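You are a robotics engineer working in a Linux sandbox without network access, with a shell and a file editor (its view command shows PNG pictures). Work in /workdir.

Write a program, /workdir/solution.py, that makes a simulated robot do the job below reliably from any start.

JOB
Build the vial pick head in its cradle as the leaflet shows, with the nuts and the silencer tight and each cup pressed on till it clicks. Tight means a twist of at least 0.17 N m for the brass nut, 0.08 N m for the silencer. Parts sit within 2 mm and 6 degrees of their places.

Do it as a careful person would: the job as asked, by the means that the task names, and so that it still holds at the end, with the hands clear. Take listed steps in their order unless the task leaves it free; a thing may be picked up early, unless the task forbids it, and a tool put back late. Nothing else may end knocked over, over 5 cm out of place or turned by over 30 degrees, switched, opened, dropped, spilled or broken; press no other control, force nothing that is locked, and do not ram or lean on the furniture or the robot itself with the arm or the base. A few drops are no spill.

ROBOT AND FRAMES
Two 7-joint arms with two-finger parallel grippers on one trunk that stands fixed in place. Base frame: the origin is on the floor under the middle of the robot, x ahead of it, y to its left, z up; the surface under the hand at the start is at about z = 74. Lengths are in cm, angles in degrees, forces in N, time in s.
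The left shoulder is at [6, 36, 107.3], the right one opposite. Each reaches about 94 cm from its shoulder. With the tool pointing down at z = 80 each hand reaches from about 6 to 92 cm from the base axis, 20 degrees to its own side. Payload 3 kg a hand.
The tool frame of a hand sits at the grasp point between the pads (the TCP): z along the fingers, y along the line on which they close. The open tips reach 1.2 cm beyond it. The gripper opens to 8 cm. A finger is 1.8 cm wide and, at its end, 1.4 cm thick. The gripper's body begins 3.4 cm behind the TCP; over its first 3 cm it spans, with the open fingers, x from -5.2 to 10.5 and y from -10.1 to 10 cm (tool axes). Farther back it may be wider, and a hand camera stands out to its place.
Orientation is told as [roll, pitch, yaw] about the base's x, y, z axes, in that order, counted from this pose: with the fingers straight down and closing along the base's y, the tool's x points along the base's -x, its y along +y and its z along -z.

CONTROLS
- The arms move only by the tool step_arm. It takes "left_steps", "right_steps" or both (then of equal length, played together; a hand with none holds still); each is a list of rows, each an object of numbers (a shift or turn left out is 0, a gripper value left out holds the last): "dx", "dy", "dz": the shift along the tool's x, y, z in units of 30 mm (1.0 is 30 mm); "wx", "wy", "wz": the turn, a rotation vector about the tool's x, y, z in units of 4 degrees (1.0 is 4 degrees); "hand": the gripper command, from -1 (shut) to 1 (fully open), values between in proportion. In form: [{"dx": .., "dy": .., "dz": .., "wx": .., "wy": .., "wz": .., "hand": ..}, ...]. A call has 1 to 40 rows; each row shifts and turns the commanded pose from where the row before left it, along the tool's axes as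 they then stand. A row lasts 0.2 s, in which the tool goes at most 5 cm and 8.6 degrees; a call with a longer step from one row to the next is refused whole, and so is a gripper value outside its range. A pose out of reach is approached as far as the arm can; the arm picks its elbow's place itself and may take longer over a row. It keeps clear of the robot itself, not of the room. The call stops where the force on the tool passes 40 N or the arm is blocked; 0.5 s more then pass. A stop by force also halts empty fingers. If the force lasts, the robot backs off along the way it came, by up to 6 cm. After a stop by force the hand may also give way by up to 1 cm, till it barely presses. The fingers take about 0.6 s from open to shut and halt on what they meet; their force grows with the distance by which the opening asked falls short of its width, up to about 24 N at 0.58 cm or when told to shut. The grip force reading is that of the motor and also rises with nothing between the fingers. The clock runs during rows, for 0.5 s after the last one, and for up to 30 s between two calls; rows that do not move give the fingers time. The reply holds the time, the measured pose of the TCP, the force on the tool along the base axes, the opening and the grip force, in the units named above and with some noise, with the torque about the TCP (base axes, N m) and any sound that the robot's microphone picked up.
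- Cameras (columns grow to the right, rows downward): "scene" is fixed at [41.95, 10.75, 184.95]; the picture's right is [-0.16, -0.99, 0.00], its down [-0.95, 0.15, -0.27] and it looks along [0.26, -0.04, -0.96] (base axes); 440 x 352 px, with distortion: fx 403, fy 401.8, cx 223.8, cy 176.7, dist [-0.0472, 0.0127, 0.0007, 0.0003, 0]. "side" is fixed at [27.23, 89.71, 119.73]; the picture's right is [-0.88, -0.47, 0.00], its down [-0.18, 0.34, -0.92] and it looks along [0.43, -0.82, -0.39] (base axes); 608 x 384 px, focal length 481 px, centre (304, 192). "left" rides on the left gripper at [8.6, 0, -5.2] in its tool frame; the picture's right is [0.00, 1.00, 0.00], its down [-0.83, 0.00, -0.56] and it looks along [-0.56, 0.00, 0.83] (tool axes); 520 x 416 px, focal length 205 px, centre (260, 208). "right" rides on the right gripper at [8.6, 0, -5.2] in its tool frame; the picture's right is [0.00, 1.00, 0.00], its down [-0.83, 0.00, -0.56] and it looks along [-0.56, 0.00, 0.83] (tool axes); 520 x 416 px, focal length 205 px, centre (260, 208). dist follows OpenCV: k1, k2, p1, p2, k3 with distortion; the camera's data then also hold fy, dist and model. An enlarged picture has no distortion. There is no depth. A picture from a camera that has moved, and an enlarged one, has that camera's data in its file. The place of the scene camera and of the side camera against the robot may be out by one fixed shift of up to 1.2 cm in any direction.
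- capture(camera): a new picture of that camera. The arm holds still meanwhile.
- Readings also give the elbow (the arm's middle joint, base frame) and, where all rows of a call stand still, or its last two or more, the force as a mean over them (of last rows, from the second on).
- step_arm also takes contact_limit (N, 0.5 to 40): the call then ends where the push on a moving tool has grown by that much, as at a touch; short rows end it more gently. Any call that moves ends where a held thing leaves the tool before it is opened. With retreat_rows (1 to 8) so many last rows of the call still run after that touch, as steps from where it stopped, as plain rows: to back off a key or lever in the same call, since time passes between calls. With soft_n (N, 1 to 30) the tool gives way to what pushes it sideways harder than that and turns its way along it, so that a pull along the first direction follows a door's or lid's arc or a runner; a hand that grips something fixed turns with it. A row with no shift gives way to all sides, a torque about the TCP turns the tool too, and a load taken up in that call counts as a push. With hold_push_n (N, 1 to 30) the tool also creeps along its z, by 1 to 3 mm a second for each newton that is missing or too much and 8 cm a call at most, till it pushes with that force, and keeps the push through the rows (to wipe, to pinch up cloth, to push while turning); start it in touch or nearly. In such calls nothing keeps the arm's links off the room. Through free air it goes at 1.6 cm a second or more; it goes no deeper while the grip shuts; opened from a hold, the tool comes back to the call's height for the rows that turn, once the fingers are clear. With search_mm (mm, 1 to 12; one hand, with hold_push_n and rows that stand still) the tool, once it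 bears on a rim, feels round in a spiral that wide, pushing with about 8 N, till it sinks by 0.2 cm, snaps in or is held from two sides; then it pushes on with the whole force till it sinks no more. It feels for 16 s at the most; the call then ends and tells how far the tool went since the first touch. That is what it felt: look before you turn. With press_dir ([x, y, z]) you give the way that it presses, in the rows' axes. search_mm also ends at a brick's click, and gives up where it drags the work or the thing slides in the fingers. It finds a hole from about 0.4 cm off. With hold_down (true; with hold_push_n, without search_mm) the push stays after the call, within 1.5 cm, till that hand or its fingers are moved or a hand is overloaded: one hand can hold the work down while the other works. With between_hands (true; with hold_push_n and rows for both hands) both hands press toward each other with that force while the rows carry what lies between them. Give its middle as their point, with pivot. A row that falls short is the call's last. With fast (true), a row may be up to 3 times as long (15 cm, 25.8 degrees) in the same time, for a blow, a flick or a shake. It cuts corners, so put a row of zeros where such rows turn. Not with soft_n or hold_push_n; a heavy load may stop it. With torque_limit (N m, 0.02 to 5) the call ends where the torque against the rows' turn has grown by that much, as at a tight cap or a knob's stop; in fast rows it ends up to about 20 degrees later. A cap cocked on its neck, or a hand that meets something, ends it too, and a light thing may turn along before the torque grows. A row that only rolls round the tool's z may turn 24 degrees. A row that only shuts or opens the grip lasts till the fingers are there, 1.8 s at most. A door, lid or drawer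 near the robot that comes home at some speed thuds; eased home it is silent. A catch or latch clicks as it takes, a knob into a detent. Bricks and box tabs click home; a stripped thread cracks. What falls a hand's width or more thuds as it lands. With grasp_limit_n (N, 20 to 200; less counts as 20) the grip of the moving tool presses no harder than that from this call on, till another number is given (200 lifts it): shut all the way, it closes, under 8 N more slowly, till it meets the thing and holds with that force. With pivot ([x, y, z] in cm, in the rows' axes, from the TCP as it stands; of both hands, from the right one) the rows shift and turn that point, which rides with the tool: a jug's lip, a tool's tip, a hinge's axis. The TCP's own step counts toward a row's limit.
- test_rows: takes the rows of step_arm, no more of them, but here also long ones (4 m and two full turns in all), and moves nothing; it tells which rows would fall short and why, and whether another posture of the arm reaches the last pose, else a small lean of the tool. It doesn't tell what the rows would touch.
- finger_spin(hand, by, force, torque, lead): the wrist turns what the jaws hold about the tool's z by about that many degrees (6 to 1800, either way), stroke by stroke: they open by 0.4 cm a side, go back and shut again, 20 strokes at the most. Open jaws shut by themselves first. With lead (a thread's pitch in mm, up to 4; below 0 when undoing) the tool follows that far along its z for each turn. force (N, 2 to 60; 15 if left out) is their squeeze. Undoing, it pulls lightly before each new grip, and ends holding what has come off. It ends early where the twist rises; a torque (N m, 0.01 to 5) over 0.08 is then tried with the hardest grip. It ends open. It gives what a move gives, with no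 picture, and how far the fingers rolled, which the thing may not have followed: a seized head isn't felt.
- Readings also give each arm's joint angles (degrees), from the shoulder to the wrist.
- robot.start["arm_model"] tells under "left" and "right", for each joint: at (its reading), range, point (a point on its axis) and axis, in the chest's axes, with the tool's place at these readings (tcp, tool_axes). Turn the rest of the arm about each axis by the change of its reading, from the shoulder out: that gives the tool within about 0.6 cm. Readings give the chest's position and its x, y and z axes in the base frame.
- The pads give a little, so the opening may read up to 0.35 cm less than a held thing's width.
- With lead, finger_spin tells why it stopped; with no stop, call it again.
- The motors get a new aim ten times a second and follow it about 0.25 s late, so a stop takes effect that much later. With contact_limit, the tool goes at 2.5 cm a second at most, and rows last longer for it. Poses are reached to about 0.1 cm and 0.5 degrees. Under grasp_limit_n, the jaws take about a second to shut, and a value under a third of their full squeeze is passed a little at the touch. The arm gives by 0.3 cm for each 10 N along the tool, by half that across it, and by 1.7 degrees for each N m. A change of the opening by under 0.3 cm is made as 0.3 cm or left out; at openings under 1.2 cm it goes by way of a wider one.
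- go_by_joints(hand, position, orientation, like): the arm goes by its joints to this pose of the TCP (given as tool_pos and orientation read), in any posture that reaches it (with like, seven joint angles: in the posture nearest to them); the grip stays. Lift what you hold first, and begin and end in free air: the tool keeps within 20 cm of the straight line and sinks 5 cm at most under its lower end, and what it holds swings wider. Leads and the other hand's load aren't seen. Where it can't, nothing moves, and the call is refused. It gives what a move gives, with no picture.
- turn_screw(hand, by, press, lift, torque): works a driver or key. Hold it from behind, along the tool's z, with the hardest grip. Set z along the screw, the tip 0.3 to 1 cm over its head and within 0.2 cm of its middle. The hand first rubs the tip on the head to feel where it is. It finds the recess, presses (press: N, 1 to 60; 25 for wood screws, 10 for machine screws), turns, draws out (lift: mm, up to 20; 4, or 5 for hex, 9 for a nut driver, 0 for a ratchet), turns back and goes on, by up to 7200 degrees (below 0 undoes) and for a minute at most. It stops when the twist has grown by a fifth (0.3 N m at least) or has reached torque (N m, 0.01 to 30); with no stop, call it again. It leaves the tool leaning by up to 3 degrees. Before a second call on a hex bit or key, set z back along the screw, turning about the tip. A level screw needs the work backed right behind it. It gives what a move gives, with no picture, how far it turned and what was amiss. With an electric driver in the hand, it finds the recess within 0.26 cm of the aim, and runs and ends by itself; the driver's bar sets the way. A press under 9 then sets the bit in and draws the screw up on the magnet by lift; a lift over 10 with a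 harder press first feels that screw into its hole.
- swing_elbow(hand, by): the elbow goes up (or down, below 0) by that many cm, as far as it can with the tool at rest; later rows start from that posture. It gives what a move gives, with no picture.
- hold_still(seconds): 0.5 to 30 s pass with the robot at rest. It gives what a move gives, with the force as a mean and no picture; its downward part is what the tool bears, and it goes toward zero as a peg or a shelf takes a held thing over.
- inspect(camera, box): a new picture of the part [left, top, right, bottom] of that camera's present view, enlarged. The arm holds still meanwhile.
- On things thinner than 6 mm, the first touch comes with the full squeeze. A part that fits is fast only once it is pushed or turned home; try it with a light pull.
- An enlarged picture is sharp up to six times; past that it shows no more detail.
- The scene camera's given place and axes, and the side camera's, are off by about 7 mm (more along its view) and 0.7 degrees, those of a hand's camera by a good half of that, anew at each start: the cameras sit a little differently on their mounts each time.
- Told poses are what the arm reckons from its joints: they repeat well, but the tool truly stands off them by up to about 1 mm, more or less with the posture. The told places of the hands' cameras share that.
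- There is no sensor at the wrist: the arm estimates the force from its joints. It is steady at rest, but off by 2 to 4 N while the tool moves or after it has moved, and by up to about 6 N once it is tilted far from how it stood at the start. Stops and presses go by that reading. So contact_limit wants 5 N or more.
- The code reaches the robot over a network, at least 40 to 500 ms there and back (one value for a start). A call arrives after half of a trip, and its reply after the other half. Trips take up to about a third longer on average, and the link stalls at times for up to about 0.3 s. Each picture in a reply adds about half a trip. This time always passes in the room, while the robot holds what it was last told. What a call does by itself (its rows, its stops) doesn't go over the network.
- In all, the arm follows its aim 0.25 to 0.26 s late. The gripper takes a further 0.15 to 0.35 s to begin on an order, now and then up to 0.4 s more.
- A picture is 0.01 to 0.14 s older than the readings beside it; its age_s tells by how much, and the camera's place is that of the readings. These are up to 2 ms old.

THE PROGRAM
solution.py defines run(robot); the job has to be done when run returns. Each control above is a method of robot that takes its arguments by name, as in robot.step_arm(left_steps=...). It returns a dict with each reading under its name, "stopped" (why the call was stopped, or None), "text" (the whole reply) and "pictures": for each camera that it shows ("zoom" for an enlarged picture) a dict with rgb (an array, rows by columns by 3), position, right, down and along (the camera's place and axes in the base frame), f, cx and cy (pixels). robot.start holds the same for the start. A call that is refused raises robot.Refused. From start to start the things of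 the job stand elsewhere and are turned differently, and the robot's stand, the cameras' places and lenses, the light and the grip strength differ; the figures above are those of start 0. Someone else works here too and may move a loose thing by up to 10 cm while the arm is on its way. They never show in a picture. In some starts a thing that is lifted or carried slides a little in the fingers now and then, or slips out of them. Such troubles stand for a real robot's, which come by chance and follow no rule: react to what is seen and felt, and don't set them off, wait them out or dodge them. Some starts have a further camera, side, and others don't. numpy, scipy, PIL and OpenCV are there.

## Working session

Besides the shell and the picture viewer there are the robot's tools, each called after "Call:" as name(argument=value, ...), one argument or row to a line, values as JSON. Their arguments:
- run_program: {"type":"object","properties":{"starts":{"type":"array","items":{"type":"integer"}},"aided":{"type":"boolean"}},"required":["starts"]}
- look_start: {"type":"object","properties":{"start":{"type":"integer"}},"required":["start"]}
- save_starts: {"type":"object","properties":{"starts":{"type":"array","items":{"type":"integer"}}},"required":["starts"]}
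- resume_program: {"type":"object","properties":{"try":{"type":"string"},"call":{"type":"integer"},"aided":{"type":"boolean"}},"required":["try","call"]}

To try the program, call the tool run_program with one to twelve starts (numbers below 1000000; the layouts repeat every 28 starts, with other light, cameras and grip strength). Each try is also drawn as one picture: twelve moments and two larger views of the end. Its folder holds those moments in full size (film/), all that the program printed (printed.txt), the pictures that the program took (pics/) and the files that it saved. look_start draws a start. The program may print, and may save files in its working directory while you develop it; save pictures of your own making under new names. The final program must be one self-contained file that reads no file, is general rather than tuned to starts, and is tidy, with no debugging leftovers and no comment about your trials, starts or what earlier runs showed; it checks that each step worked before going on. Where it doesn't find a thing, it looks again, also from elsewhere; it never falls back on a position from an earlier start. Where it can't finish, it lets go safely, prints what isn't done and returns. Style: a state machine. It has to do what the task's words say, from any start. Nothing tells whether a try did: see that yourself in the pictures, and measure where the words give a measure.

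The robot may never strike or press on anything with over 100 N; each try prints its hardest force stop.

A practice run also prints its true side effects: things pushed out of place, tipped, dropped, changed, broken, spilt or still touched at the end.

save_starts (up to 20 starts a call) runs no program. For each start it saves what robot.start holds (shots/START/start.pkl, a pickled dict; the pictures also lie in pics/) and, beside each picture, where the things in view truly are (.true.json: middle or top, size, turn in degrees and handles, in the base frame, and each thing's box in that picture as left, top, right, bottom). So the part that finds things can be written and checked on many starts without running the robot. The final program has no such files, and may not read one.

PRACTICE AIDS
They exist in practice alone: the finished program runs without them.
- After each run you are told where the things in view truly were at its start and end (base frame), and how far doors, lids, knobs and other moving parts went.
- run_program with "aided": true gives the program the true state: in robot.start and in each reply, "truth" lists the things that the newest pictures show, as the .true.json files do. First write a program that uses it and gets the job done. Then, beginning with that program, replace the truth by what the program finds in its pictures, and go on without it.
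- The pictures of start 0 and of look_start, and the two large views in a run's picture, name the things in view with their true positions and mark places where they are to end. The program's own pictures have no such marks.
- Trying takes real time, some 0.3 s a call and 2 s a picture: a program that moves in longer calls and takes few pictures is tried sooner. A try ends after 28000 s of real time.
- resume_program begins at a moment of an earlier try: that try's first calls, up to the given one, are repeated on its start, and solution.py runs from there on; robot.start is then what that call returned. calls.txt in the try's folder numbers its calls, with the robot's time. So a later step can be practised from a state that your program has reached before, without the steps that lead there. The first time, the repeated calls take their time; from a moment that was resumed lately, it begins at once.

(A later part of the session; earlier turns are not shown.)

```bash
cd /workdir; wc -l dev/src/*; cat dev/src/10_head.py; cat /tmp/bash_jobs.1000/dc3d8ef167a8/stdout | tail -40
```

```text
  288 dev/src/10_head.py
  470 dev/src/20_vision.py
  247 dev/src/30_hand.py
  119 dev/src/40_bench.py
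  417 dev/src/50_cell.py
  369 dev/src/60_job.py
 1910 total
"""Builds the vial pick head in its cradle, in the order of the leaflet.

Each hand camera is first calibrated on the manifold's holes. The parts are then found by colour and
measured by fitting their known outlines to the pictures. A part that the fitting hand cannot reach
upright is fetched by the other hand and stood on the bench where both reach it.
Lengths are in cm, angles in degrees, forces in N, twists in N m.
"""
from collections import Counter
from dataclasses import dataclass, replace
from enum import Enum, auto
from itertools import islice, product

import cv2
import numpy as np
from scipy import ndimage
from scipy.optimize import least_squares, minimize
from scipy.spatial.transform import Rotation

UP = np.array([0.0, 0.0, 1.0])

# The robot.
TOOL_DOWN = np.diag([-1.0, 1.0, -1.0])
CAMERA_AXES = np.array([[0, 1, 0], [-0.8269, 0, -0.5623], [-0.5623, 0, 0.8269]]).T
CAMERA_PLACE = np.array([8.63, 0.0, -5.15])
CAMERA_F, CAMERA_SIZE = 204.6, np.array([520, 416])
WRIST_REACH, WRIST_BACK, WRIST_ASIDE = 71.75, 20.7, 8.8
STEEPEST_PITCH = 52
BENCH_GUESS, BENCH_EDGE = 74.0, 53.5

# The manifold: distances along it from its middle hole toward the port, heights over its top.
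MANIFOLD_HEIGHT = 4.58
STEM_HOLES = (5.0, 2.5, 0.0, -2.5, -5.0)
STUDS = (9.0, -9.0)
PORT = 13.4
PLATE_TOP, STUD_TOP, BARB_FOOT, STEM_TOP = 1.4, 2.5, 3.2, 4.0
CRADLE_MIDDLE, CRADLE_TOP, CRADLE_SIZE = 2.3, -4.2, np.array([31.6, 10.0, 0.3])

# The keeper plate, the rack and the leaflet.
PLATE_SIZE = np.array([20.8, 3.4, 1.0])
RACK_SIZE, RACK_STATIONS = np.array([23.0, 5.0, 1.6]), (9.5, 5.7, 1.9, -1.9, -5.7, -9.5)
LEAFLET_LEAN, LEAFLET_WIDTH, LEAFLET_HEIGHT = 20.0, 38.0, 28.0


class Trouble(Exception):
    """A step did not work and has to be tried again."""


# ---------------------------------------------------------------- geometry

def unit(v):
    return np.asarray(v, float) / np.linalg.norm(v)


def turn(vector):
    return Rotation.from_rotvec(np.array(vector, float), degrees=True).as_matrix()


def heading(v):
    return np.degrees(np.arctan2(v[1], v[0]))


def wrapped(angle):
    return (angle + 180) % 360 - 180


def bearing(angle):
    return np.array([np.cos(np.radians(angle)), np.sin(np.radians(angle)), 0.0])


def level_gap(a, b):
    return float(np.hypot(a[0] - b[0], a[1] - b[1]))


def at_height(p, z):
    return np.array([p[0], p[1], z], float)


def angle_between(a, b):
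    return float(np.degrees(np.arctan2(np.linalg.norm(np.cross(a, b)), np.dot(a, b))))


def swing(a, b):
    """The shortest turn from direction a to direction b, as a rotation vector."""
    axis = np.cross(a, b)
    size = np.linalg.norm(axis)
    return axis / size * angle_between(a, b) if size > 1e-9 else np.zeros(3)


def tool_axes(yaw, lean=(0.0, 0.0, 0.0)):
    """The tool pointing down, turned by yaw and then leant by a level rotation vector."""
    return turn(lean) @ turn(UP * yaw) @ TOOL_DOWN


def pitched_axes(yaw, pitch, roll=0.0):
    """The tool pointing down, turned by yaw and then pitched so that its camera rises."""
    return tool_axes(yaw) @ turn([0, pitch, 0]) @ turn([roll, 0, 0])


def yaw_and_lean(axes):
    lean = swing(-UP, axes[:, 2])
    return heading(-(turn(-lean) @ axes)[:, 0]), lean


def frame_about(axis):
    """Right-handed axes whose third is the given direction."""
    first = unit(np.cross([0.0, 1.0, 0.0] if abs(axis[1]) < 0.9 else [1.0, 0.0, 0.0], axis))
    return np.column_stack([first, np.cross(axis, first), axis])


def ring(count):
    angle = np.linspace(0, 2 * np.pi, count, endpoint=False)
    return np.column_stack([np.cos(angle), np.sin(angle), np.zeros(count)])


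def corners(low, high):
    return np.array(np.meshgrid(*zip(low, high))).reshape(3, -1).T


def around(points, margin):
    return corners(np.min(points, axis=0) - margin, np.max(points, axis=0) + margin)


def gaps_to_path(points, start, end):
    """The level distances of points from the straight way between two places."""
    way, offsets = (end - start)[:2], (points - start)[:, :2]
    share = np.clip(offsets @ way / max(way @ way, 1e-9), 0, 1)
    return np.linalg.norm(offsets - share[:, None] * way, axis=1)


def block_points(origin, along, low, high, spacing=0.7):
    """Points on the top and the sides of an upright block, given in the frame of a level direction."""
    ticks = [np.linspace(a, b, int(np.ceil((b - a) / spacing)) + 1) for a, b in zip(low, high)]
    grid = np.array(np.meshgrid(*ticks)).reshape(3, -1).T
    skin = np.isclose(grid, high).any(1) | np.isclose(grid[:, :2], low[:2]).any(1)
    return origin + grid[skin] @ np.array([along, np.cross(UP, along), UP])


# ---------------------------------------------------------------- parts

@dataclass(frozen=True)
class Shape:
    """A round part: its profile as (radius, height) from the foot up, and how it is seen and held.

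    `fallen` lists the tilts at which it rests when not upright; from the tilt `steady` it rights itself.
    """
    name: str
    profile: tuple
    grip_height: float
    grip_width: float
    tint: tuple = None
    bore: tuple = None
    spigot: float = 0.0
    round_from: float = 0.0
    soft: bool = False
    fallen: tuple = ()
    steady: float = 0.0

    @property
    def height(self):
        return self.profile[-1][1]


YELLOW, BLUE = (0.0, 1.0, -1.0), (-1.0, 0.0, 1.0)
STEM = Shape('stem', ((0.38, 0), (0.46, 0.12), (0.46, 1.4), (0.9, 1.4), (0.9, 1.8), (0.6, 1.8), (0.6, 4.48),
                      (0.48, 4.6), (0.25, 4.6), (0.25, 4.85), (0.32, 4.95), (0.32, 5.15), (0.2, 5.4)),
             3.7, 1.2, bore=(0.13, 5.4), spigot=1.2, fallen=(96.4,), steady=3.5)
SILENCER = Shape('silencer', ((0.48, 0), (0.48, 0.6), (1.05, 0.6), (1.05, 1.39), (0.95, 1.4), (0.95, 4.1), (0.78, 4.3)),
                 3.6, 1.9, spigot=0.6, round_from=1.4, fallen=(89, 180), steady=4.0)
NUT = Shape('nut', ((0.63, 0), (0.63, 1.1), (1.0, 1.1), (1.1, 1.2), (1.1, 1.95), (0.95, 2.1)),
            1.75, 2.2, YELLOW, fallen=(69, 90, 180), steady=13.0)
SPACER = Shape('spacer', ((0.9, 0), (0.95, 0.05), (0.95, 1.75), (0.9, 1.8)),
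               1.5, 1.9, YELLOW, fallen=(90,), steady=25.0)
CUP = Shape('cup', ((0.79, 0), (0.79, 0.9), (0.5, 1.1), (0.77, 1.33), (0.5, 1.6), (0.77, 2.0), (0.77, 2.05)),
            1.35, 1.58, BLUE, soft=True, fallen=(90, 180), steady=20.0)
STUD = Shape('stud', ((0.29, 0), (0.29, 0.85), (0.19, 1.1)), 0.6, 0.6)
PLATE = Shape('keeper plate', ((1.7, 0),), 0.0, 3.4)
SEAL_HEIGHT, HEXAGON_HEIGHT = 0.65, 1.0  # the black seal of a stem and the black hexagon of the silencer


@dataclass(eq=False)
class Part:
    """A round part somewhere: the middle of its foot and its axis.

    Its lowest `sunk` cm are hidden, and `pinch` tells along which direction and by what share it is squashed.
    """
    shape: Shape
    foot: np.ndarray
    axis: np.ndarray
    sunk: float = 0.0
    pinch: tuple = (0.0, 0.0, 0.0)

    @property
    def frame(self):
        squash = np.outer(self.pinch, self.pinch) / max(np.linalg.norm(self.pinch), 1e-9)
        return (np.eye(3) - squash) @ frame_about(self.axis)

    def point(self, height):
        return self.foot + self.axis * height

    @property
    def middle(self):
        return self.point(self.shape.height / 2)

    @property
    def tilt(self):
        return angle_between(self.axis, UP)

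    @property
    def upright(self):
        return self.tilt < 20

    @property
    def ground(self):
        """The place on which it rests."""
        return at_height(self.middle, self.skin()[:, 2].min())

    def span(self, direction):
        """Its width between fingers that close along that direction."""
        return self.shape.height if abs(self.axis @ direction) > 0.7 else self.shape.grip_width

    def moved(self, axes, origin):
        """The part given in a frame, told in the frame around that."""
        return replace(self, foot=axes @ self.foot + origin, axis=axes @ self.axis, pinch=axes @ self.pinch)

    def seen_from(self, axes, origin):
        return self.moved(axes.T, -axes.T @ origin)

    def skin(self):
        circle = ring(12) @ self.frame.T
        return np.vstack([self.point(z) + r * circle for r, z in self.shape.profile])


def resting(shape, ground, axis=UP):
    """A part with this axis that rests on that place."""
    part = Part(shape, np.zeros(3), axis)
    return replace(part, foot=ground - part.ground)


def tilted(tilt, toward):
    return turn(tilt * bearing(toward + 90)) @ UP


def fallen_poses(shape, ground):
    """The poses in which a part may have come to rest on a place. A spacer's two ends are alike."""
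    headings = range(90, 271 if shape is SPACER else 450, 12 if shape.height > 3 else 30)
    return [resting(shape, ground, tilted(tilt, angle))
            for tilt in shape.fallen for angle in (headings if tilt < 180 else (0,))]


@dataclass(eq=False)
class Bar:
    """A long flat thing: the middle of its top and the direction of its length."""
    top: np.ndarray
    along: np.ndarray

    def point(self, along, across=0.0, up=0.0):
        return self.top + along * self.along + across * np.cross(UP, self.along) + up * UP

    def moved(self, axes, origin):
        return replace(self, top=axes @ self.top + origin, along=axes @ self.along)

    def seen_from(self, axes, origin):
        return self.moved(axes.T, -axes.T @ origin)

    def covers(self, place, size):
        offset = place - self.top
        return abs(offset @ self.along) < size[0] / 2 and abs(offset @ np.cross(UP, self.along)) < size[1] / 2

    def skin(self, size):
        return block_points(self.top, self.along, -size * [0.5, 0.5, 1], size * [0.5, 0.5, 0])


class Plate(Bar):
    """The keeper plate."""
    shape, sunk = PLATE, 0.0

    @property
    def foot(self):
        return self.top - PLATE_SIZE[2] * UP

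    ground = foot

    def span(self, _):
        return PLATE_SIZE[1]

    def skin(self, size=PLATE_SIZE):
        return super().skin(size)

021 25  [66.6, 26.0, 74.8] [64.34 27.89 74.88] 93 0.66 (array([64.42, 25.93, 75.09]), 85) 0.84
021 26  [66.6, 26.0, 74.8] [61.38 52.02 74.86] -155 0.3 (array([63.23, 52.88, 75.09]), 195) 0.8
021 27  [66.6, 26.0, 74.8] [64.73 40.86 74.86] -90 0.4 (array([64.74, 42.89, 75.09]), 270) 1.2
021 28  [66.6, 26.0, 74.8] [64.38 23.94 74.85] -91 0.76 (array([64.49, 25.93, 75.09]), 270) 0.88
021 31  [66.6, 26.0, 74.8] [67.17 26.42 74.89] 64 0.81 (array([66.15, 24.56, 75.09]), 65) 0.72
021 32  [66.6, 26.0, 74.8] [65.84 40.04 74.88] 81 0.43 (array([65.57, 38.  , 75.09]), 95) 0.58
021 33 NEAR [66.6, 26.0, 74.8] [63.82 32.64 74.88] -154 0.54 (array([65.64, 33.42, 75.09]), 210) 0.96
021 34  [66.6, 26.0, 74.8] [53.71 17.18 74.87] -101 0.58 (array([54.09, 19.17, 75.09]), 265) 0.56
021 35  [66.6, 26.0, 74.8] [57.19 37.72 74.88] 163 0.46 (array([59.  , 37.13, 75.09]), 175) 0.75
021 36  [66.6, 26.0, 74.8] [65.67 33.71 74.87] 34 0.56 (array([63.95, 32.57, 75.09]), 30) 2.92
021 37  [66.6, 26.0, 74.8] [59.5  24.53 74.86] 90 0.63 (array([59.5 , 22.48, 75.09]), 90) 1.08
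021 38  [66.6, 26.0, 74.8] [65.53 20.35 74.86] 8 0.33 (array([63.51, 20.11, 75.09]), 20) 2.16
021 39  [66.6, 26.0, 74.8] [65.62  3.69 74.87] 7 0.48 (array([63.58,  3.52, 75.09]), 355) 2.03
021 40  [66.6, 26.0, 74.8] [ 50.93 -18.68  74.87] 102 0.46 (array([ 51.44, -20.65,  75.09]), 95) 1.18
021 44  [66.6, 26.0, 74.8] [ 64.82 -11.47  74.86] 92 0.62 (array([ 64.89, -13.51,  75.09]), 90) 3.31
021 45  [66.6, 26.0, 74.8] [72.4  -3.31 74.87] 83 0.84 (array([72.08, -5.37, 75.09]), 90) 0.33
021 46  [66.6, 26.0, 74.8] [65.23  0.19 74.86] -43 0.64 (array([63.74,  1.6 , 75.09]), 325) 0.37
021 50 NEAR [66.6, 26.0, 74.8] [69.65 36.27 74.86] 88 0.3 (array([69.58, 34.24, 75.09]), 90) 3.3
021 51  [66.6, 26.0, 74.8] [68.9  35.43 74.86] 100 0.3 (array([69.25, 33.42, 75.09]), 90) 2.97
021 52  [66.6, 26.0, 74.8] [67.7  12.46 74.87] -42 0.32 (array([66.18, 13.82, 75.09]), 330) 0.34
021 53 NEAR [66.6, 26.0, 74.8] [66.59 26.05 74.85] 65 0.99 (array([65.5 , 24.3 , 75.09]), 70) 1.08
021 56  [66.6, 26.0, 74.8] [67.16 48.4  74.86] 0 0.0 (array([63.64, 47.28, 75.09]), 310) 0.23
021 70  [66.6, 26.0, 74.8] [70.71 32.54 74.87] -145 0.39 (array([72.33, 33.76, 75.09]), 210) 0.4
021 76  [66.6, 26.0, 74.8] [62.11 19.85 74.87] -62 0.41 (array([61.16, 21.64, 75.09]), 310) 1.76
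021 83  [66.6, 26.0, 74.8] [60.95 23.86 74.86] 6 0.65 (array([58.94, 23.61, 75.09]), 355) 1.24
021 84  [66.6, 26.0, 74.8] [60.84 36.88 74.89] 9 0.5 (array([58.86, 36.5 , 75.09]), 355) 1.31
021 85  [66.6, 26.0, 74.8] [63.84 15.48 74.86] 0 0.0 (array([63.92, 16.28, 75.09]), 210) 0.19
021 88  [66.6, 26.0, 74.8] [59.3  19.42 74.86] 36 0.41 (array([57.67, 18.25, 75.09]), 40) 0.25
021 94  [66.6, 26.0, 74.8] [68.34  7.   74.86] 0 0.0 (array([70.64,  8.1 , 75.09]), 130) 0.2
021 95  [66.6, 26.0, 74.8] [70.22 -3.31 74.87] -175 0.59 (array([72.26, -3.18, 75.09]), 180) 0.37
021 103  [66.6, 26.0, 74.8] [74.41 47.93 74.86] 22 0.44 (array([72.53, 47.16, 75.09]), 30) 0.35
020 4  [] [64.36 33.89 74.86] -89 0.63 (array([64.52, 35.92, 75.09]), 275) 0.82
020 10  [] [71.93 -1.58 74.9 ] -78 0.78 (array([71.41,  0.42, 75.09]), 270) 0.87
020 16  [] [63.42 -3.05 74.86] 0 0.0 (array([61.94, -0.39, 75.09]), 310) 0.24
020 19  [] [57.44 36.12 74.86] 28 0.43 (array([55.66, 35.16, 75.09]), 40) 1.96
020 29  [66.6, 26.0, 74.8] [63.31 42.46 74.86] 0 0.0 (array([62.13, 39.84, 75.09]), 110) 0.24
020 39  [66.6, 26.0, 74.8] [63.28 16.69 74.86] -60 0.36 (array([62.27, 18.46, 75.09]), 310) 0.44
020 49  [66.6, 26.0, 74.8] [62.81 15.35 74.87] -144 0.34 (array([64.45, 16.56, 75.09]), 210) 0.46
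020 59  [66.6, 26.0, 74.8] [66.09 10.34 74.87] -62 0.43 (array([65.15, 12.17, 75.09]), 310) 0.39
1 weak
```

```bash
cd /workdir; sed -n 1,420p dev/src/20_vision.py
```

```text
# ---------------------------------------------------------------- pictures

WEAK_FIT, GOOD_FIT, SURE_FIT = 0.35, 0.55, 0.9


class View:
    """A hand camera's picture with the pose of the tool at that moment."""

    def __init__(self, picture, tool_pos, mount, width, load=None):
        self.rgb = np.asarray(picture['rgb'], np.float32)
        self.f, self.centre = picture['f'], np.array([picture['cx'], picture['cy']])
        self.size = np.array(self.rgb.shape[1::-1])
        told = np.column_stack([picture['right'], picture['down'], picture['along']])
        self.tool_axes = Rotation.from_matrix(told @ CAMERA_AXES.T).as_matrix()
        self.tool_pos, self.width, self.load = np.array(tool_pos, float), width, load
        self.remount(mount)

    def remount(self, mount):
        self.pos, self.axes = camera_pose(self.tool_pos, self.tool_axes, mount)

    def project(self, points):
        local = (np.asarray(points) - self.pos) @ self.axes
        return self.centre + self.f * local[..., :2] / np.maximum(local[..., 2:], 0.1)

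    def on_level(self, pixels, z):
        """Where the rays of these pixels meet the level plane at height z."""
        pixels = np.asarray(pixels, float)
        rays = np.concatenate([(pixels - self.centre) / self.f, np.ones_like(pixels[..., :1])], -1) @ self.axes.T
        return self.pos + rays * ((z - self.pos[2]) / np.minimum(rays[..., 2:], -1e-3))

    def scale(self, point):
        """Pixels per cm at that point."""
        return self.f / max((point - self.pos) @ self.axes[:, 2], 1.0)

    def shows(self, pixels, border=1.0):
        return ((pixels > border) & (pixels < self.size - border)).all(-1)

    def sees(self, point):
        """Tells whether a point lies well within the picture and clear of the hand."""
        pixel = self.project(point)
        clear = cv2.erode(self.clear_of_hand(), np.ones((21, 21), np.uint8))
        return bool(self.shows(pixel, 20) and clear[int(pixel[1]), int(pixel[0])])

    def screened(self, place, points):
        """Tells whether the line of sight to a place passes by one of these points."""
        sight = unit(place - self.pos)
        nearer = points[(points - place) @ sight < 0.5]
        return np.linalg.norm(np.cross(nearer - place, sight), axis=1).min(initial=9) < 0.7

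    @property
    def grey(self):
        return self.rgb.mean(2)

    def balanced(self):
        """The picture with the bench, which is most of its paler half, made neutral grey."""
        pixels = self.rgb[::4, ::4].reshape(-1, 3)
        pale = pixels[pixels.min(1) >= 0.8 * np.percentile(pixels.min(1), 75)]
        return self.rgb / np.maximum(np.median(pale, axis=0), 1.0)

    def behind_hand(self, points):
        """Tells for each point whether the hand stands between it and the camera."""
        eye, local = (self.pos - self.tool_pos) @ self.tool_axes, (points - self.tool_pos) @ self.tool_axes
        boxes = np.array(finger_boxes(self.width - 0.06) + [PALM_BOX])
        shares = (boxes[None] - eye) / (local - eye + 1e-9)[:, None, None]
        enter, leave = shares.min(2).max(2), shares.max(2).min(2)
        return ((enter < leave) & (enter < 1.0) & (leave > 0)).any(1)

    def clear_of_hand(self):
        """The pixels that the gripper's body, its fingers and their load do not cover."""
        mask = np.ones(self.rgb.shape[:2], np.uint8)
        boxes = [around(box, 0.15) @ self.tool_axes.T + self.tool_pos for box in finger_boxes(self.width) + [PALM_BOX]]
        for box in boxes + ([around(self.load.skin(), 0.2)] if self.load else []):
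            cv2.fillConvexPoly(mask, cv2.convexHull(self.project(box).astype(np.int32)), 0)
        return mask


def camera_pose(pos, axes, mount):
    """The camera's place and axes for a pose of the tool and a mounting error (shift, turn)."""
    told = axes @ CAMERA_AXES
    return pos + axes @ CAMERA_PLACE + told @ mount[:3], told @ turn(mount[3:6])


def sample(image, pixels):
    return ndimage.map_coordinates(image, [pixels[..., 1] - 0.5, pixels[..., 0] - 0.5], order=1, mode='nearest')


class Plan:
    """A picture redrawn as seen from straight above, true to scale at one height."""

    def __init__(self, view, z, low, high, step):
        self.low, self.step, self.z = np.array(low[:2], float), step, z
        shape = np.ceil((np.array(high[:2]) - self.low) / step).astype(int)
        pixels = view.project(self.point(np.moveaxis(np.indices(shape[::-1])[::-1], 0, -1)))
        maps = (pixels - 0.5).astype(np.float32)
        self.rgb = cv2.remap(view.balanced().astype(np.float32), maps, None, cv2.INTER_LINEAR)
        self.valid = view.shows(pixels) & (cv2.remap(view.clear_of_hand(), maps, None, cv2.INTER_NEAREST) > 0)
        self.grey = self.rgb.mean(2)

    def point(self, cell):
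        flat = self.low + np.asarray(cell, float) * self.step
        return np.concatenate([flat, np.full_like(flat[..., :1], self.z)], -1)

    def cell(self, point):
        return (np.asarray(point)[..., :2] - self.low) / self.step

    def disc(self, diameter):
        return cv2.getStructuringElement(cv2.MORPH_ELLIPSE, (int(diameter / self.step) // 2 * 2 + 1,) * 2)

    def bars(self, mask, length, width):
        """The patches of a mask whose length and width lie in these ranges, the best filled first."""
        found = []
        for contour in cv2.findContours((mask & self.valid).astype(np.uint8), cv2.RETR_EXTERNAL, 1)[0]:
            centre, sides, angle = cv2.minAreaRect(contour)
            long_side, short_side = max(sides) * self.step, min(sides) * self.step
            if length[0] < long_side < length[1] and width[0] < short_side < width[1]:
                fill = cv2.contourArea(contour) / (sides[0] * sides[1])
                found.append((fill, Bar(self.point(centre), bearing(angle + 90 * (sides[1] > sides[0])))))
        return [bar for fill, bar in sorted(found, key=lambda item: -item[0]) if fill > 0.55]

    def pale_rectangle(self, size):
        """The rectangle of this size that is best marked off as paler than its surroundings, and how well."""
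        light = cv2.GaussianBlur(np.log(self.grey + 0.03).astype(np.float32), (0, 0), 1.0)
        slopes = np.array(np.gradient(light)[::-1]) * ndimage.binary_erosion(self.valid, iterations=3)
        slopes /= np.linalg.norm(slopes, axis=0) + 0.015
        half = size[:2] / 2 / self.step
        inward = np.repeat([[0, -1], [0, 1], [-1, 0], [1, 0]], [36, 36, 12, 12], axis=0)
        along = np.concatenate([np.linspace(-0.9, 0.9, count) for count in (36, 36, 12, 12)])
        points = (np.abs(inward[:, ::-1]) * along[:, None] - inward) * half
        reach, best = int(np.hypot(*half)) + 1, (-1.0,)
        for angle in range(0, 180, 3):
            spin = turn(UP * angle)[:2, :2]
            cells = np.round(points @ spin.T).astype(int) + reach
            kernels = np.zeros((2, 2 * reach + 1, 2 * reach + 1), np.float32)
            kernels[:, cells[:, 1], cells[:, 0]] = spin @ inward.T
            score = sum(cv2.filter2D(slope, -1, kernel, borderType=0) for slope, kernel in zip(slopes, kernels))
            _, top, _, cell = cv2.minMaxLoc(score)
            best = max(best, (top, *cell, angle))

        def match(q):
            spin = turn(UP * q[2])[:2, :2]
            cells = points @ spin.T + q[:2] + 0.5
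            return np.mean(sum(sample(slope, cells) * normal for slope, normal in zip(slopes, spin @ inward.T)))

        first = np.array(best[1:], float)
        q = minimize(lambda q: -match(q), first, method='Nelder-Mead',
                     options={'initial_simplex': first + np.eye(4, 3), 'xatol': 0.05}).x
        return Bar(self.point(q[:2]), bearing(q[2])), match(q)

    def dark_spots(self, radius, contrast):
        """The middles of round spots that are darker than everything just around them."""
        light = np.log(self.grey + 0.03)
        reach = int(np.ceil(1.9 * radius / self.step))
        distance = np.hypot(*np.mgrid[-reach:reach + 1, -reach:reach + 1]) * self.step / radius
        inner, outer = (distance <= 0.75).astype(np.float32), ((distance > 1.35) & (distance <= 1.9))
        smooth = cv2.GaussianBlur(light, (0, 0), 0.2 * radius / self.step)
        score = cv2.erode(smooth, outer.astype(np.uint8)) - cv2.filter2D(light, -1, inner / inner.sum())
        score[cv2.erode(self.valid.astype(np.uint8), np.ones(distance.shape, np.uint8)) == 0] = 0
        score = cv2.GaussianBlur(score, (0, 0), 0.2 * radius / self.step)
        peaks = (score > contrast) & (score == ndimage.maximum_filter(score, 2 * reach + 1))
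        return self.point(np.argwhere(peaks)[:, ::-1])

    def best_stem(self):
        """Where and in which direction a black seal is best followed by a smooth, round, grey body, and how well."""
        light = cv2.GaussianBlur(np.log(self.grey + 0.03).astype(np.float32), (0, 0), 0.04 / self.step)
        colour = np.ptp(self.rgb, axis=2) / (self.grey + 0.1)
        dark = cv2.morphologyEx(light, cv2.MORPH_BLACKHAT, self.disc(0.5)) * self.valid
        cells = np.argwhere(dark > 0.6)[:, ::-1]
        cells, best = cells[::len(cells) // 1500 + 1], (0.0, None, 0)

        def beside(image, alongs, acrosses):
            shifts = np.array(list(product(alongs, acrosses))) @ turn(-UP * angle)[:2, :2] / self.step
            return sample(image, cells + 0.5 + shifts[:, None]).reshape(len(alongs), len(acrosses), -1)

        for angle in range(0, 360 if len(cells) else 0, 6):
            before, seal, after = beside(light, (-0.3, 0, 0.3), (-0.2, 0, 0.2))
            body = beside(light, (1.7, 2.2, 2.7, 3.2), (-0.4, -0.2, 0, 0.2, 0.4))
            spigot = (before + after).mean(0) / 2
            flaws = np.array([0.8 / np.maximum((np.minimum(before, after) - seal).mean(0), 0.01),
                              0.1 / (body.mean(0).std(0) + 0.001), body.std(0).mean(0) / 0.08,
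                              np.abs(spigot - body[:, 1:4].mean((0, 1))) / 0.5,
                              beside(colour, (-0.3, 0.3, 2.0, 3.0), (0,)).mean((0, 1)) / 0.15])
            score = (beside(self.valid, (-0.3, 3.2), (-0.5, 0.5)).min((0, 1)) > 0) / np.sqrt((flaws ** 2).mean(0))
            if score.max() > best[0]:
                best = (score.max(), self.point(cells[score.argmax()]), angle)
                self.dbg = flaws[:, score.argmax()]
        return best

    def busy_spots(self):
        """The places where edges crowd as they do on a part, the busiest first."""
        light = cv2.GaussianBlur(np.log(self.grey + 0.03).astype(np.float32), (0, 0), 1.0)
        slope = np.hypot(*np.gradient(light)) / self.step * ndimage.binary_erosion(self.valid, iterations=4)
        score = cv2.GaussianBlur(slope / (slope + 0.5), (0, 0), 0.7 / self.step)
        peaks = (score > 0.28) & (score == ndimage.maximum_filter(score, int(2.5 / self.step)))
        return self.point(np.argwhere(peaks)[np.argsort(-score[peaks]), ::-1])


def steepest(values, offsets, blur):
    """For each row of samples: the offset at which it rises most steeply, and how steeply."""
    slope = np.maximum(ndimage.gaussian_filter1d(values, blur, axis=-1, order=1, mode='nearest'), 0)
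    peak = slope.argmax(-1)[..., None]
    weight = slope ** 3 * (np.abs(np.arange(len(offsets)) - peak) <= 2 * blur) + 1e-30
    return (weight * offsets).sum(-1) / weight.sum(-1), slope.max(-1)


def fit_hole(view, centre, radius):
    """The middle of the dark round hole next to a given point, in the level plane through it, or None."""
    spokes, image = ring(48), view.grey
    reach = radius + np.linspace(-0.45, 0.45, 41) * radius
    for _ in range(3):
        pixels = view.project(centre + spokes[:, None] * reach[:, None])
        if not view.shows(pixels).all():
            return None
        edge, _ = steepest(sample(image, pixels), reach, 3)
        terms = spokes + UP
        fit = least_squares(lambda q: terms @ q - edge, [0, 0, radius], loss='cauchy', f_scale=0.03 * radius)
        centre = centre + at_height(fit.x, 0)
    round_enough = np.percentile(np.abs(fit.fun), 75) < 0.06 * radius and abs(fit.x[2] / radius - 1) < 0.2
    return centre if round_enough else None


def row_of_spots(spots, stations, slack):
    """The bar on which the most spots lie at the given stations, with the spot for each station met."""
    best = (None, {})
    for i, first in enumerate(spots):
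        for second in spots[:i]:
            if abs(level_gap(first, second) - abs(stations[1] - stations[0])) > slack:
                continue
            for along in (unit(second - first), unit(first - second)):
                for station in stations:
                    bar = Bar(first - station * along, along)
                    for _ in range(2):
                        gaps = np.linalg.norm(spots - np.array([bar.point(s) for s in stations])[:, None], axis=2)
                        met = {s: spots[g.argmin()] for s, g in zip(stations, gaps) if g.min() < slack + 0.04 * abs(s)}
                        bar = bar_through(met) if len(met) > 1 else bar
                    if len(met) > len(best[1]):
                        best = (bar, met)
    return best


def bar_through(points):
    """The bar that passes best through points given by their stations along it."""
    stations, places = np.array(list(points)), np.array(list(points.values()))
    along = unit(at_height((stations - stations.mean()) @ (places - places.mean(0)), 0))
    return Bar(places.mean(0) - stations.mean() * along, along)


def plate_marks():
    """Points on the edges of the plate's top, their tangents and points inside of them."""
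    sides = [(0, side, station) for side in (-1.7, 1.7) for station in np.arange(-10, 10.1, 0.25)]
    points, tangents, inner = [np.array(sides)], [np.tile(UP, (len(sides), 1))], [np.array(sides) * UP]
    circle = ring(28)[:, ::-1]
    for station in STEM_HOLES + STUDS:
        points.append((0.38 if station in STUDS else 0.635) * circle + station * UP)
        tangents.append(np.cross([1, 0, 0], circle))
        inner.append(np.tile(station * UP, (len(circle), 1)))
    return points, tangents, inner


def round_marks(part, view):
    """Points that may lie on a round part's outline, their tangents, points inside of them, and its silhouette."""
    frame, profile = part.frame, [p for p in part.shape.profile if p[1] >= part.shape.round_from]
    eye = np.linalg.solve(frame, view.pos - part.foot)
    points, tangents, inner = [], [], []
    for radius, z in profile:
        circle = ring(max(12, int(radius * 70)))
        points.append(radius * circle + z * UP)
        tangents.append(np.cross(UP, circle))
        inner.append(np.tile(z * UP, (len(circle), 1)))
    circles = [view.project(part.foot + p @ frame.T) for p in points]
    mask = np.zeros(view.rgb.shape[:2], np.uint8)
    for (r0, z0), (r1, z1), pair in zip(profile, profile[1:], zip(circles, circles[1:])):
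        hull = cv2.convexHull(np.clip((np.vstack(pair) - 0.5) * 16, -1e5, 1e5).astype(np.int32))
        cv2.fillConvexPoly(mask, hull, 1, shift=4)
        if z1 - z0 < 0.15:
            continue
        graze = (r0 + (r1 - r0) * (eye[2] - z0) / (z1 - z0)) / max(np.hypot(eye[0], eye[1]), 1e-6)
        share = np.linspace(0.1, 0.9, max(2, int((z1 - z0) / 0.1)))[:, None]
        for side in (-1, 1) if abs(graze) < 1 else ():
            spoke = bearing(heading(eye) + side * np.degrees(np.arccos(graze)))
            low, high = r0 * spoke + z0 * UP, r1 * spoke + z1 * UP
            points.append(low + share * (high - low))
            tangents.append(np.tile(unit(high - low), (len(share), 1)))
            inner.append((z0 + share * (z1 - z0)) * UP)
    return points, tangents, inner, mask


def outline(part, view):
    """Points of the part's outline in its own frame, their outward normals in the picture, and which rim its bore."""
    frame, shape = part.frame, part.shape
    if shape is PLATE:
        (points, tangents, inner), mask = plate_marks(), np.zeros((2, 2))
    else:
        points, tangents, inner, mask = round_marks(part, view)
    count = sum(len(p) for p in points)
    if shape.bore and (view.pos - part.point(shape.bore[1])) @ part.axis > 1:
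        points.append(shape.bore[0] * ring(40) + shape.bore[1] * UP)
        tangents.append(np.cross(UP, ring(40)))
        inner.append(np.tile(shape.bore[1] * UP, (40, 1)))
    points, tangents, inner = np.vstack(points), np.vstack(tangents), np.vstack(inner)
    pixels, ahead, within = (view.project(part.foot + p @ frame.T) for p in (points, points + 0.01 * tangents, inner))
    normals = (ahead - pixels)[:, ::-1] * [1, -1]
    normals /= np.linalg.norm(normals, axis=1, keepdims=True) + 1e-12
    normals *= np.sign(((pixels - within) * normals).sum(1, keepdims=True))
    on_bore = np.arange(len(points)) >= count
    outside = sample(mask.astype(np.float32), pixels + 1.3 * normals) < 0.3
    keep = (outside | on_bore) & view.shows(pixels, 4) & ~view.behind_hand(part.foot + points @ frame.T)
    if part.sunk:
        keep &= points[:, 2] >= part.sunk
    return points[keep], normals[keep], on_bore[keep]


class Edges:
    """The slopes of a picture in which a part's outline stands out."""

    def __init__(self, view, shape):
        self.view, self.tinted, image = view, shape.tint is not None, view.balanced()
        layers = [-(image @ shape.tint)] if self.tinted else [image.mean(2), 2 * (image @ YELLOW)]
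        layers = [cv2.GaussianBlur(layer.astype(np.float32), (0, 0), 1.3) for layer in layers]
        self.slopes = [np.gradient(layer)[::-1] for layer in layers]
        self.faint = 0.012 if self.tinted else 0.006

    def across(self, pixels, normals, on_bore):
        """How strongly the picture changes along the normals, one row for each outline point."""
        slope = [sample(x, pixels) * normals[:, :1] + sample(y, pixels) * normals[:, 1:] for x, y in self.slopes]
        if self.tinted:
            return np.maximum(slope[0], 0)
        return np.where(on_bore[:, None], np.maximum(slope[0], 0), np.hypot(*slope))

    def likely(self, strength):
        return strength / (strength + 2 * self.faint)

    def support(self, part):
        """How well the part's outline lies on edges."""
        points, normals, on_bore = outline(part, self.view)
        pixels = self.view.project(part.foot + points @ part.frame.T)
        return self.likely(self.across(pixels[:, None], normals, on_bore)).sum() / max(len(points), 100)


def shift_to_match(part, view, edges, reach):
    """The shift in the picture at which the part's outline meets the most edges."""
    points, normals, on_bore = (a[::2] for a in outline(part, view))
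    if len(points) < 10:
        return np.zeros(2)
    pixels = view.project(part.foot + points @ part.frame.T)
    reach = reach * view.scale(part.middle)
    ticks = np.arange(-reach, reach + 1, max(2.0, reach / 25))
    shifts = np.array(np.meshgrid(ticks, ticks)).reshape(2, -1).T
    weight = np.where(on_bore, 2.0, 1.0)
    return shifts[(weight @ edges.likely(edges.across(pixels[:, None] + shifts, normals, on_bore))).argmax()]


def fit_part(guess, views, loose, lean=0.01, reach=0.0, slide=UP):
    """Fits a part's outline to pictures; returns the part and the share of its outline that was found.

    `loose` tells how far the guess may be out along the base axes (or, as a matrix, along its columns) and
    `lean` how far its axis may be. With `reach` the part is first sought that far off in the last picture,
    in the plane whose normal is `slide`.
    """
    edges = [Edges(view, guess.shape) for view in views]
    spread = np.diag(loose) if np.ndim(loose) == 1 else np.asarray(loose)
    start, pivot = frame_about(guess.axis), guess.shape.grip_height * UP

    def pose(q):
        frame = start @ turn([q[3], q[4], 0])
        return guess.foot + start @ pivot + q[:3] - frame @ pivot, frame

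    def part_at(q):
        foot, frame = pose(q)
        return replace(guess, foot=foot, axis=frame[:, 2])

    q = np.zeros(6)
    if reach:
        view = views[-1]
        pixel = view.project(guess.middle) + shift_to_match(guess, view, edges[-1], reach)
        ray = view.axes @ np.append((pixel - view.centre) / view.f, 1.0)
        q[:3] = view.pos + ray * ((guess.middle - view.pos) @ slide) / (ray @ slide) - guess.middle
    for window in (0.16, 0.09, 0.06):
        part, marks, total = part_at(q), [], 0
        for view, edge in zip(views, edges):
            points, normals, on_bore = outline(part, view)
            if len(points) < 10:
                return guess, 0.0
            world = part.foot + points @ part.frame.T
            pixels, scale = view.project(world), view.scale(part.middle)
            steps = np.arange(-1, 1.01, 0.05) * max(window * scale, 3.0)
            strength = edge.across(pixels[:, None] + steps[:, None] * normals[:, None], normals, on_bore)
            peak = (strength * (1 - 0.5 * (steps / steps[-1]) ** 2)).argmax(1)
            weight = strength ** 4 * (np.abs(steps - steps[peak][:, None]) <= 2.0) + 1e-30
            found = pixels + normals * ((weight * steps).sum(1) / weight.sum(1))[:, None]
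            best = strength[np.arange(len(peak)), peak]
            good = (best > edge.faint) & (peak > 0) & (peak < len(steps) - 1)
            own = (world - part.foot) @ pose(q)[1]
            marks.append((view, own[good], normals[good], found[good], scale, np.sqrt(edge.likely(best[good]))))
            total += len(points)

        def misfit(q):
            foot, frame = pose(q)
            return np.concatenate([(((view.project(foot + own @ frame.T) - found) * normals).sum(1) + q[5]) / scale
                                   for view, own, normals, found, scale, _ in marks])

        def cost(q):
            miss = misfit(q) / 0.02
            robust = np.sign(miss) * np.sqrt(np.log1p(miss ** 2)) * np.concatenate([m[5] for m in marks])
            return np.concatenate([0.5 * robust, np.linalg.solve(spread, q[:3]), q[3:5] / lean, q[5:] / 0.5])

        q = least_squares(cost, q, x_scale=[0.1, 0.1, 0.1, *np.minimum(lean, (3, 3)), 1], max_nfev=25).x
    slack = max(0.035, 1.2 / min(m[4] for m in marks))
    clearness = np.minimum(np.concatenate([mark[5] for mark in marks]) ** 2 / 0.6, 1)
    return part_at(q), float(clearness[np.abs(misfit(q)) < slack].sum() / total)


def shows_hexagon(silencer, view):
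    """Tells whether the silencer's black hexagon is where this pose has it."""
    front = unit(np.cross(silencer.axis, np.cross(view.pos - silencer.foot, silencer.axis)))
    hexagon, body = (view.project(silencer.point(np.linspace(low, high, 11)[:, None]) + front)
                     for low, high in ((HEXAGON_HEIGHT - 0.25, HEXAGON_HEIGHT + 0.25), (2.2, 3.8)))
    return sample(view.grey, hexagon).min() < 0.42 * sample(view.grey, body).min()
```

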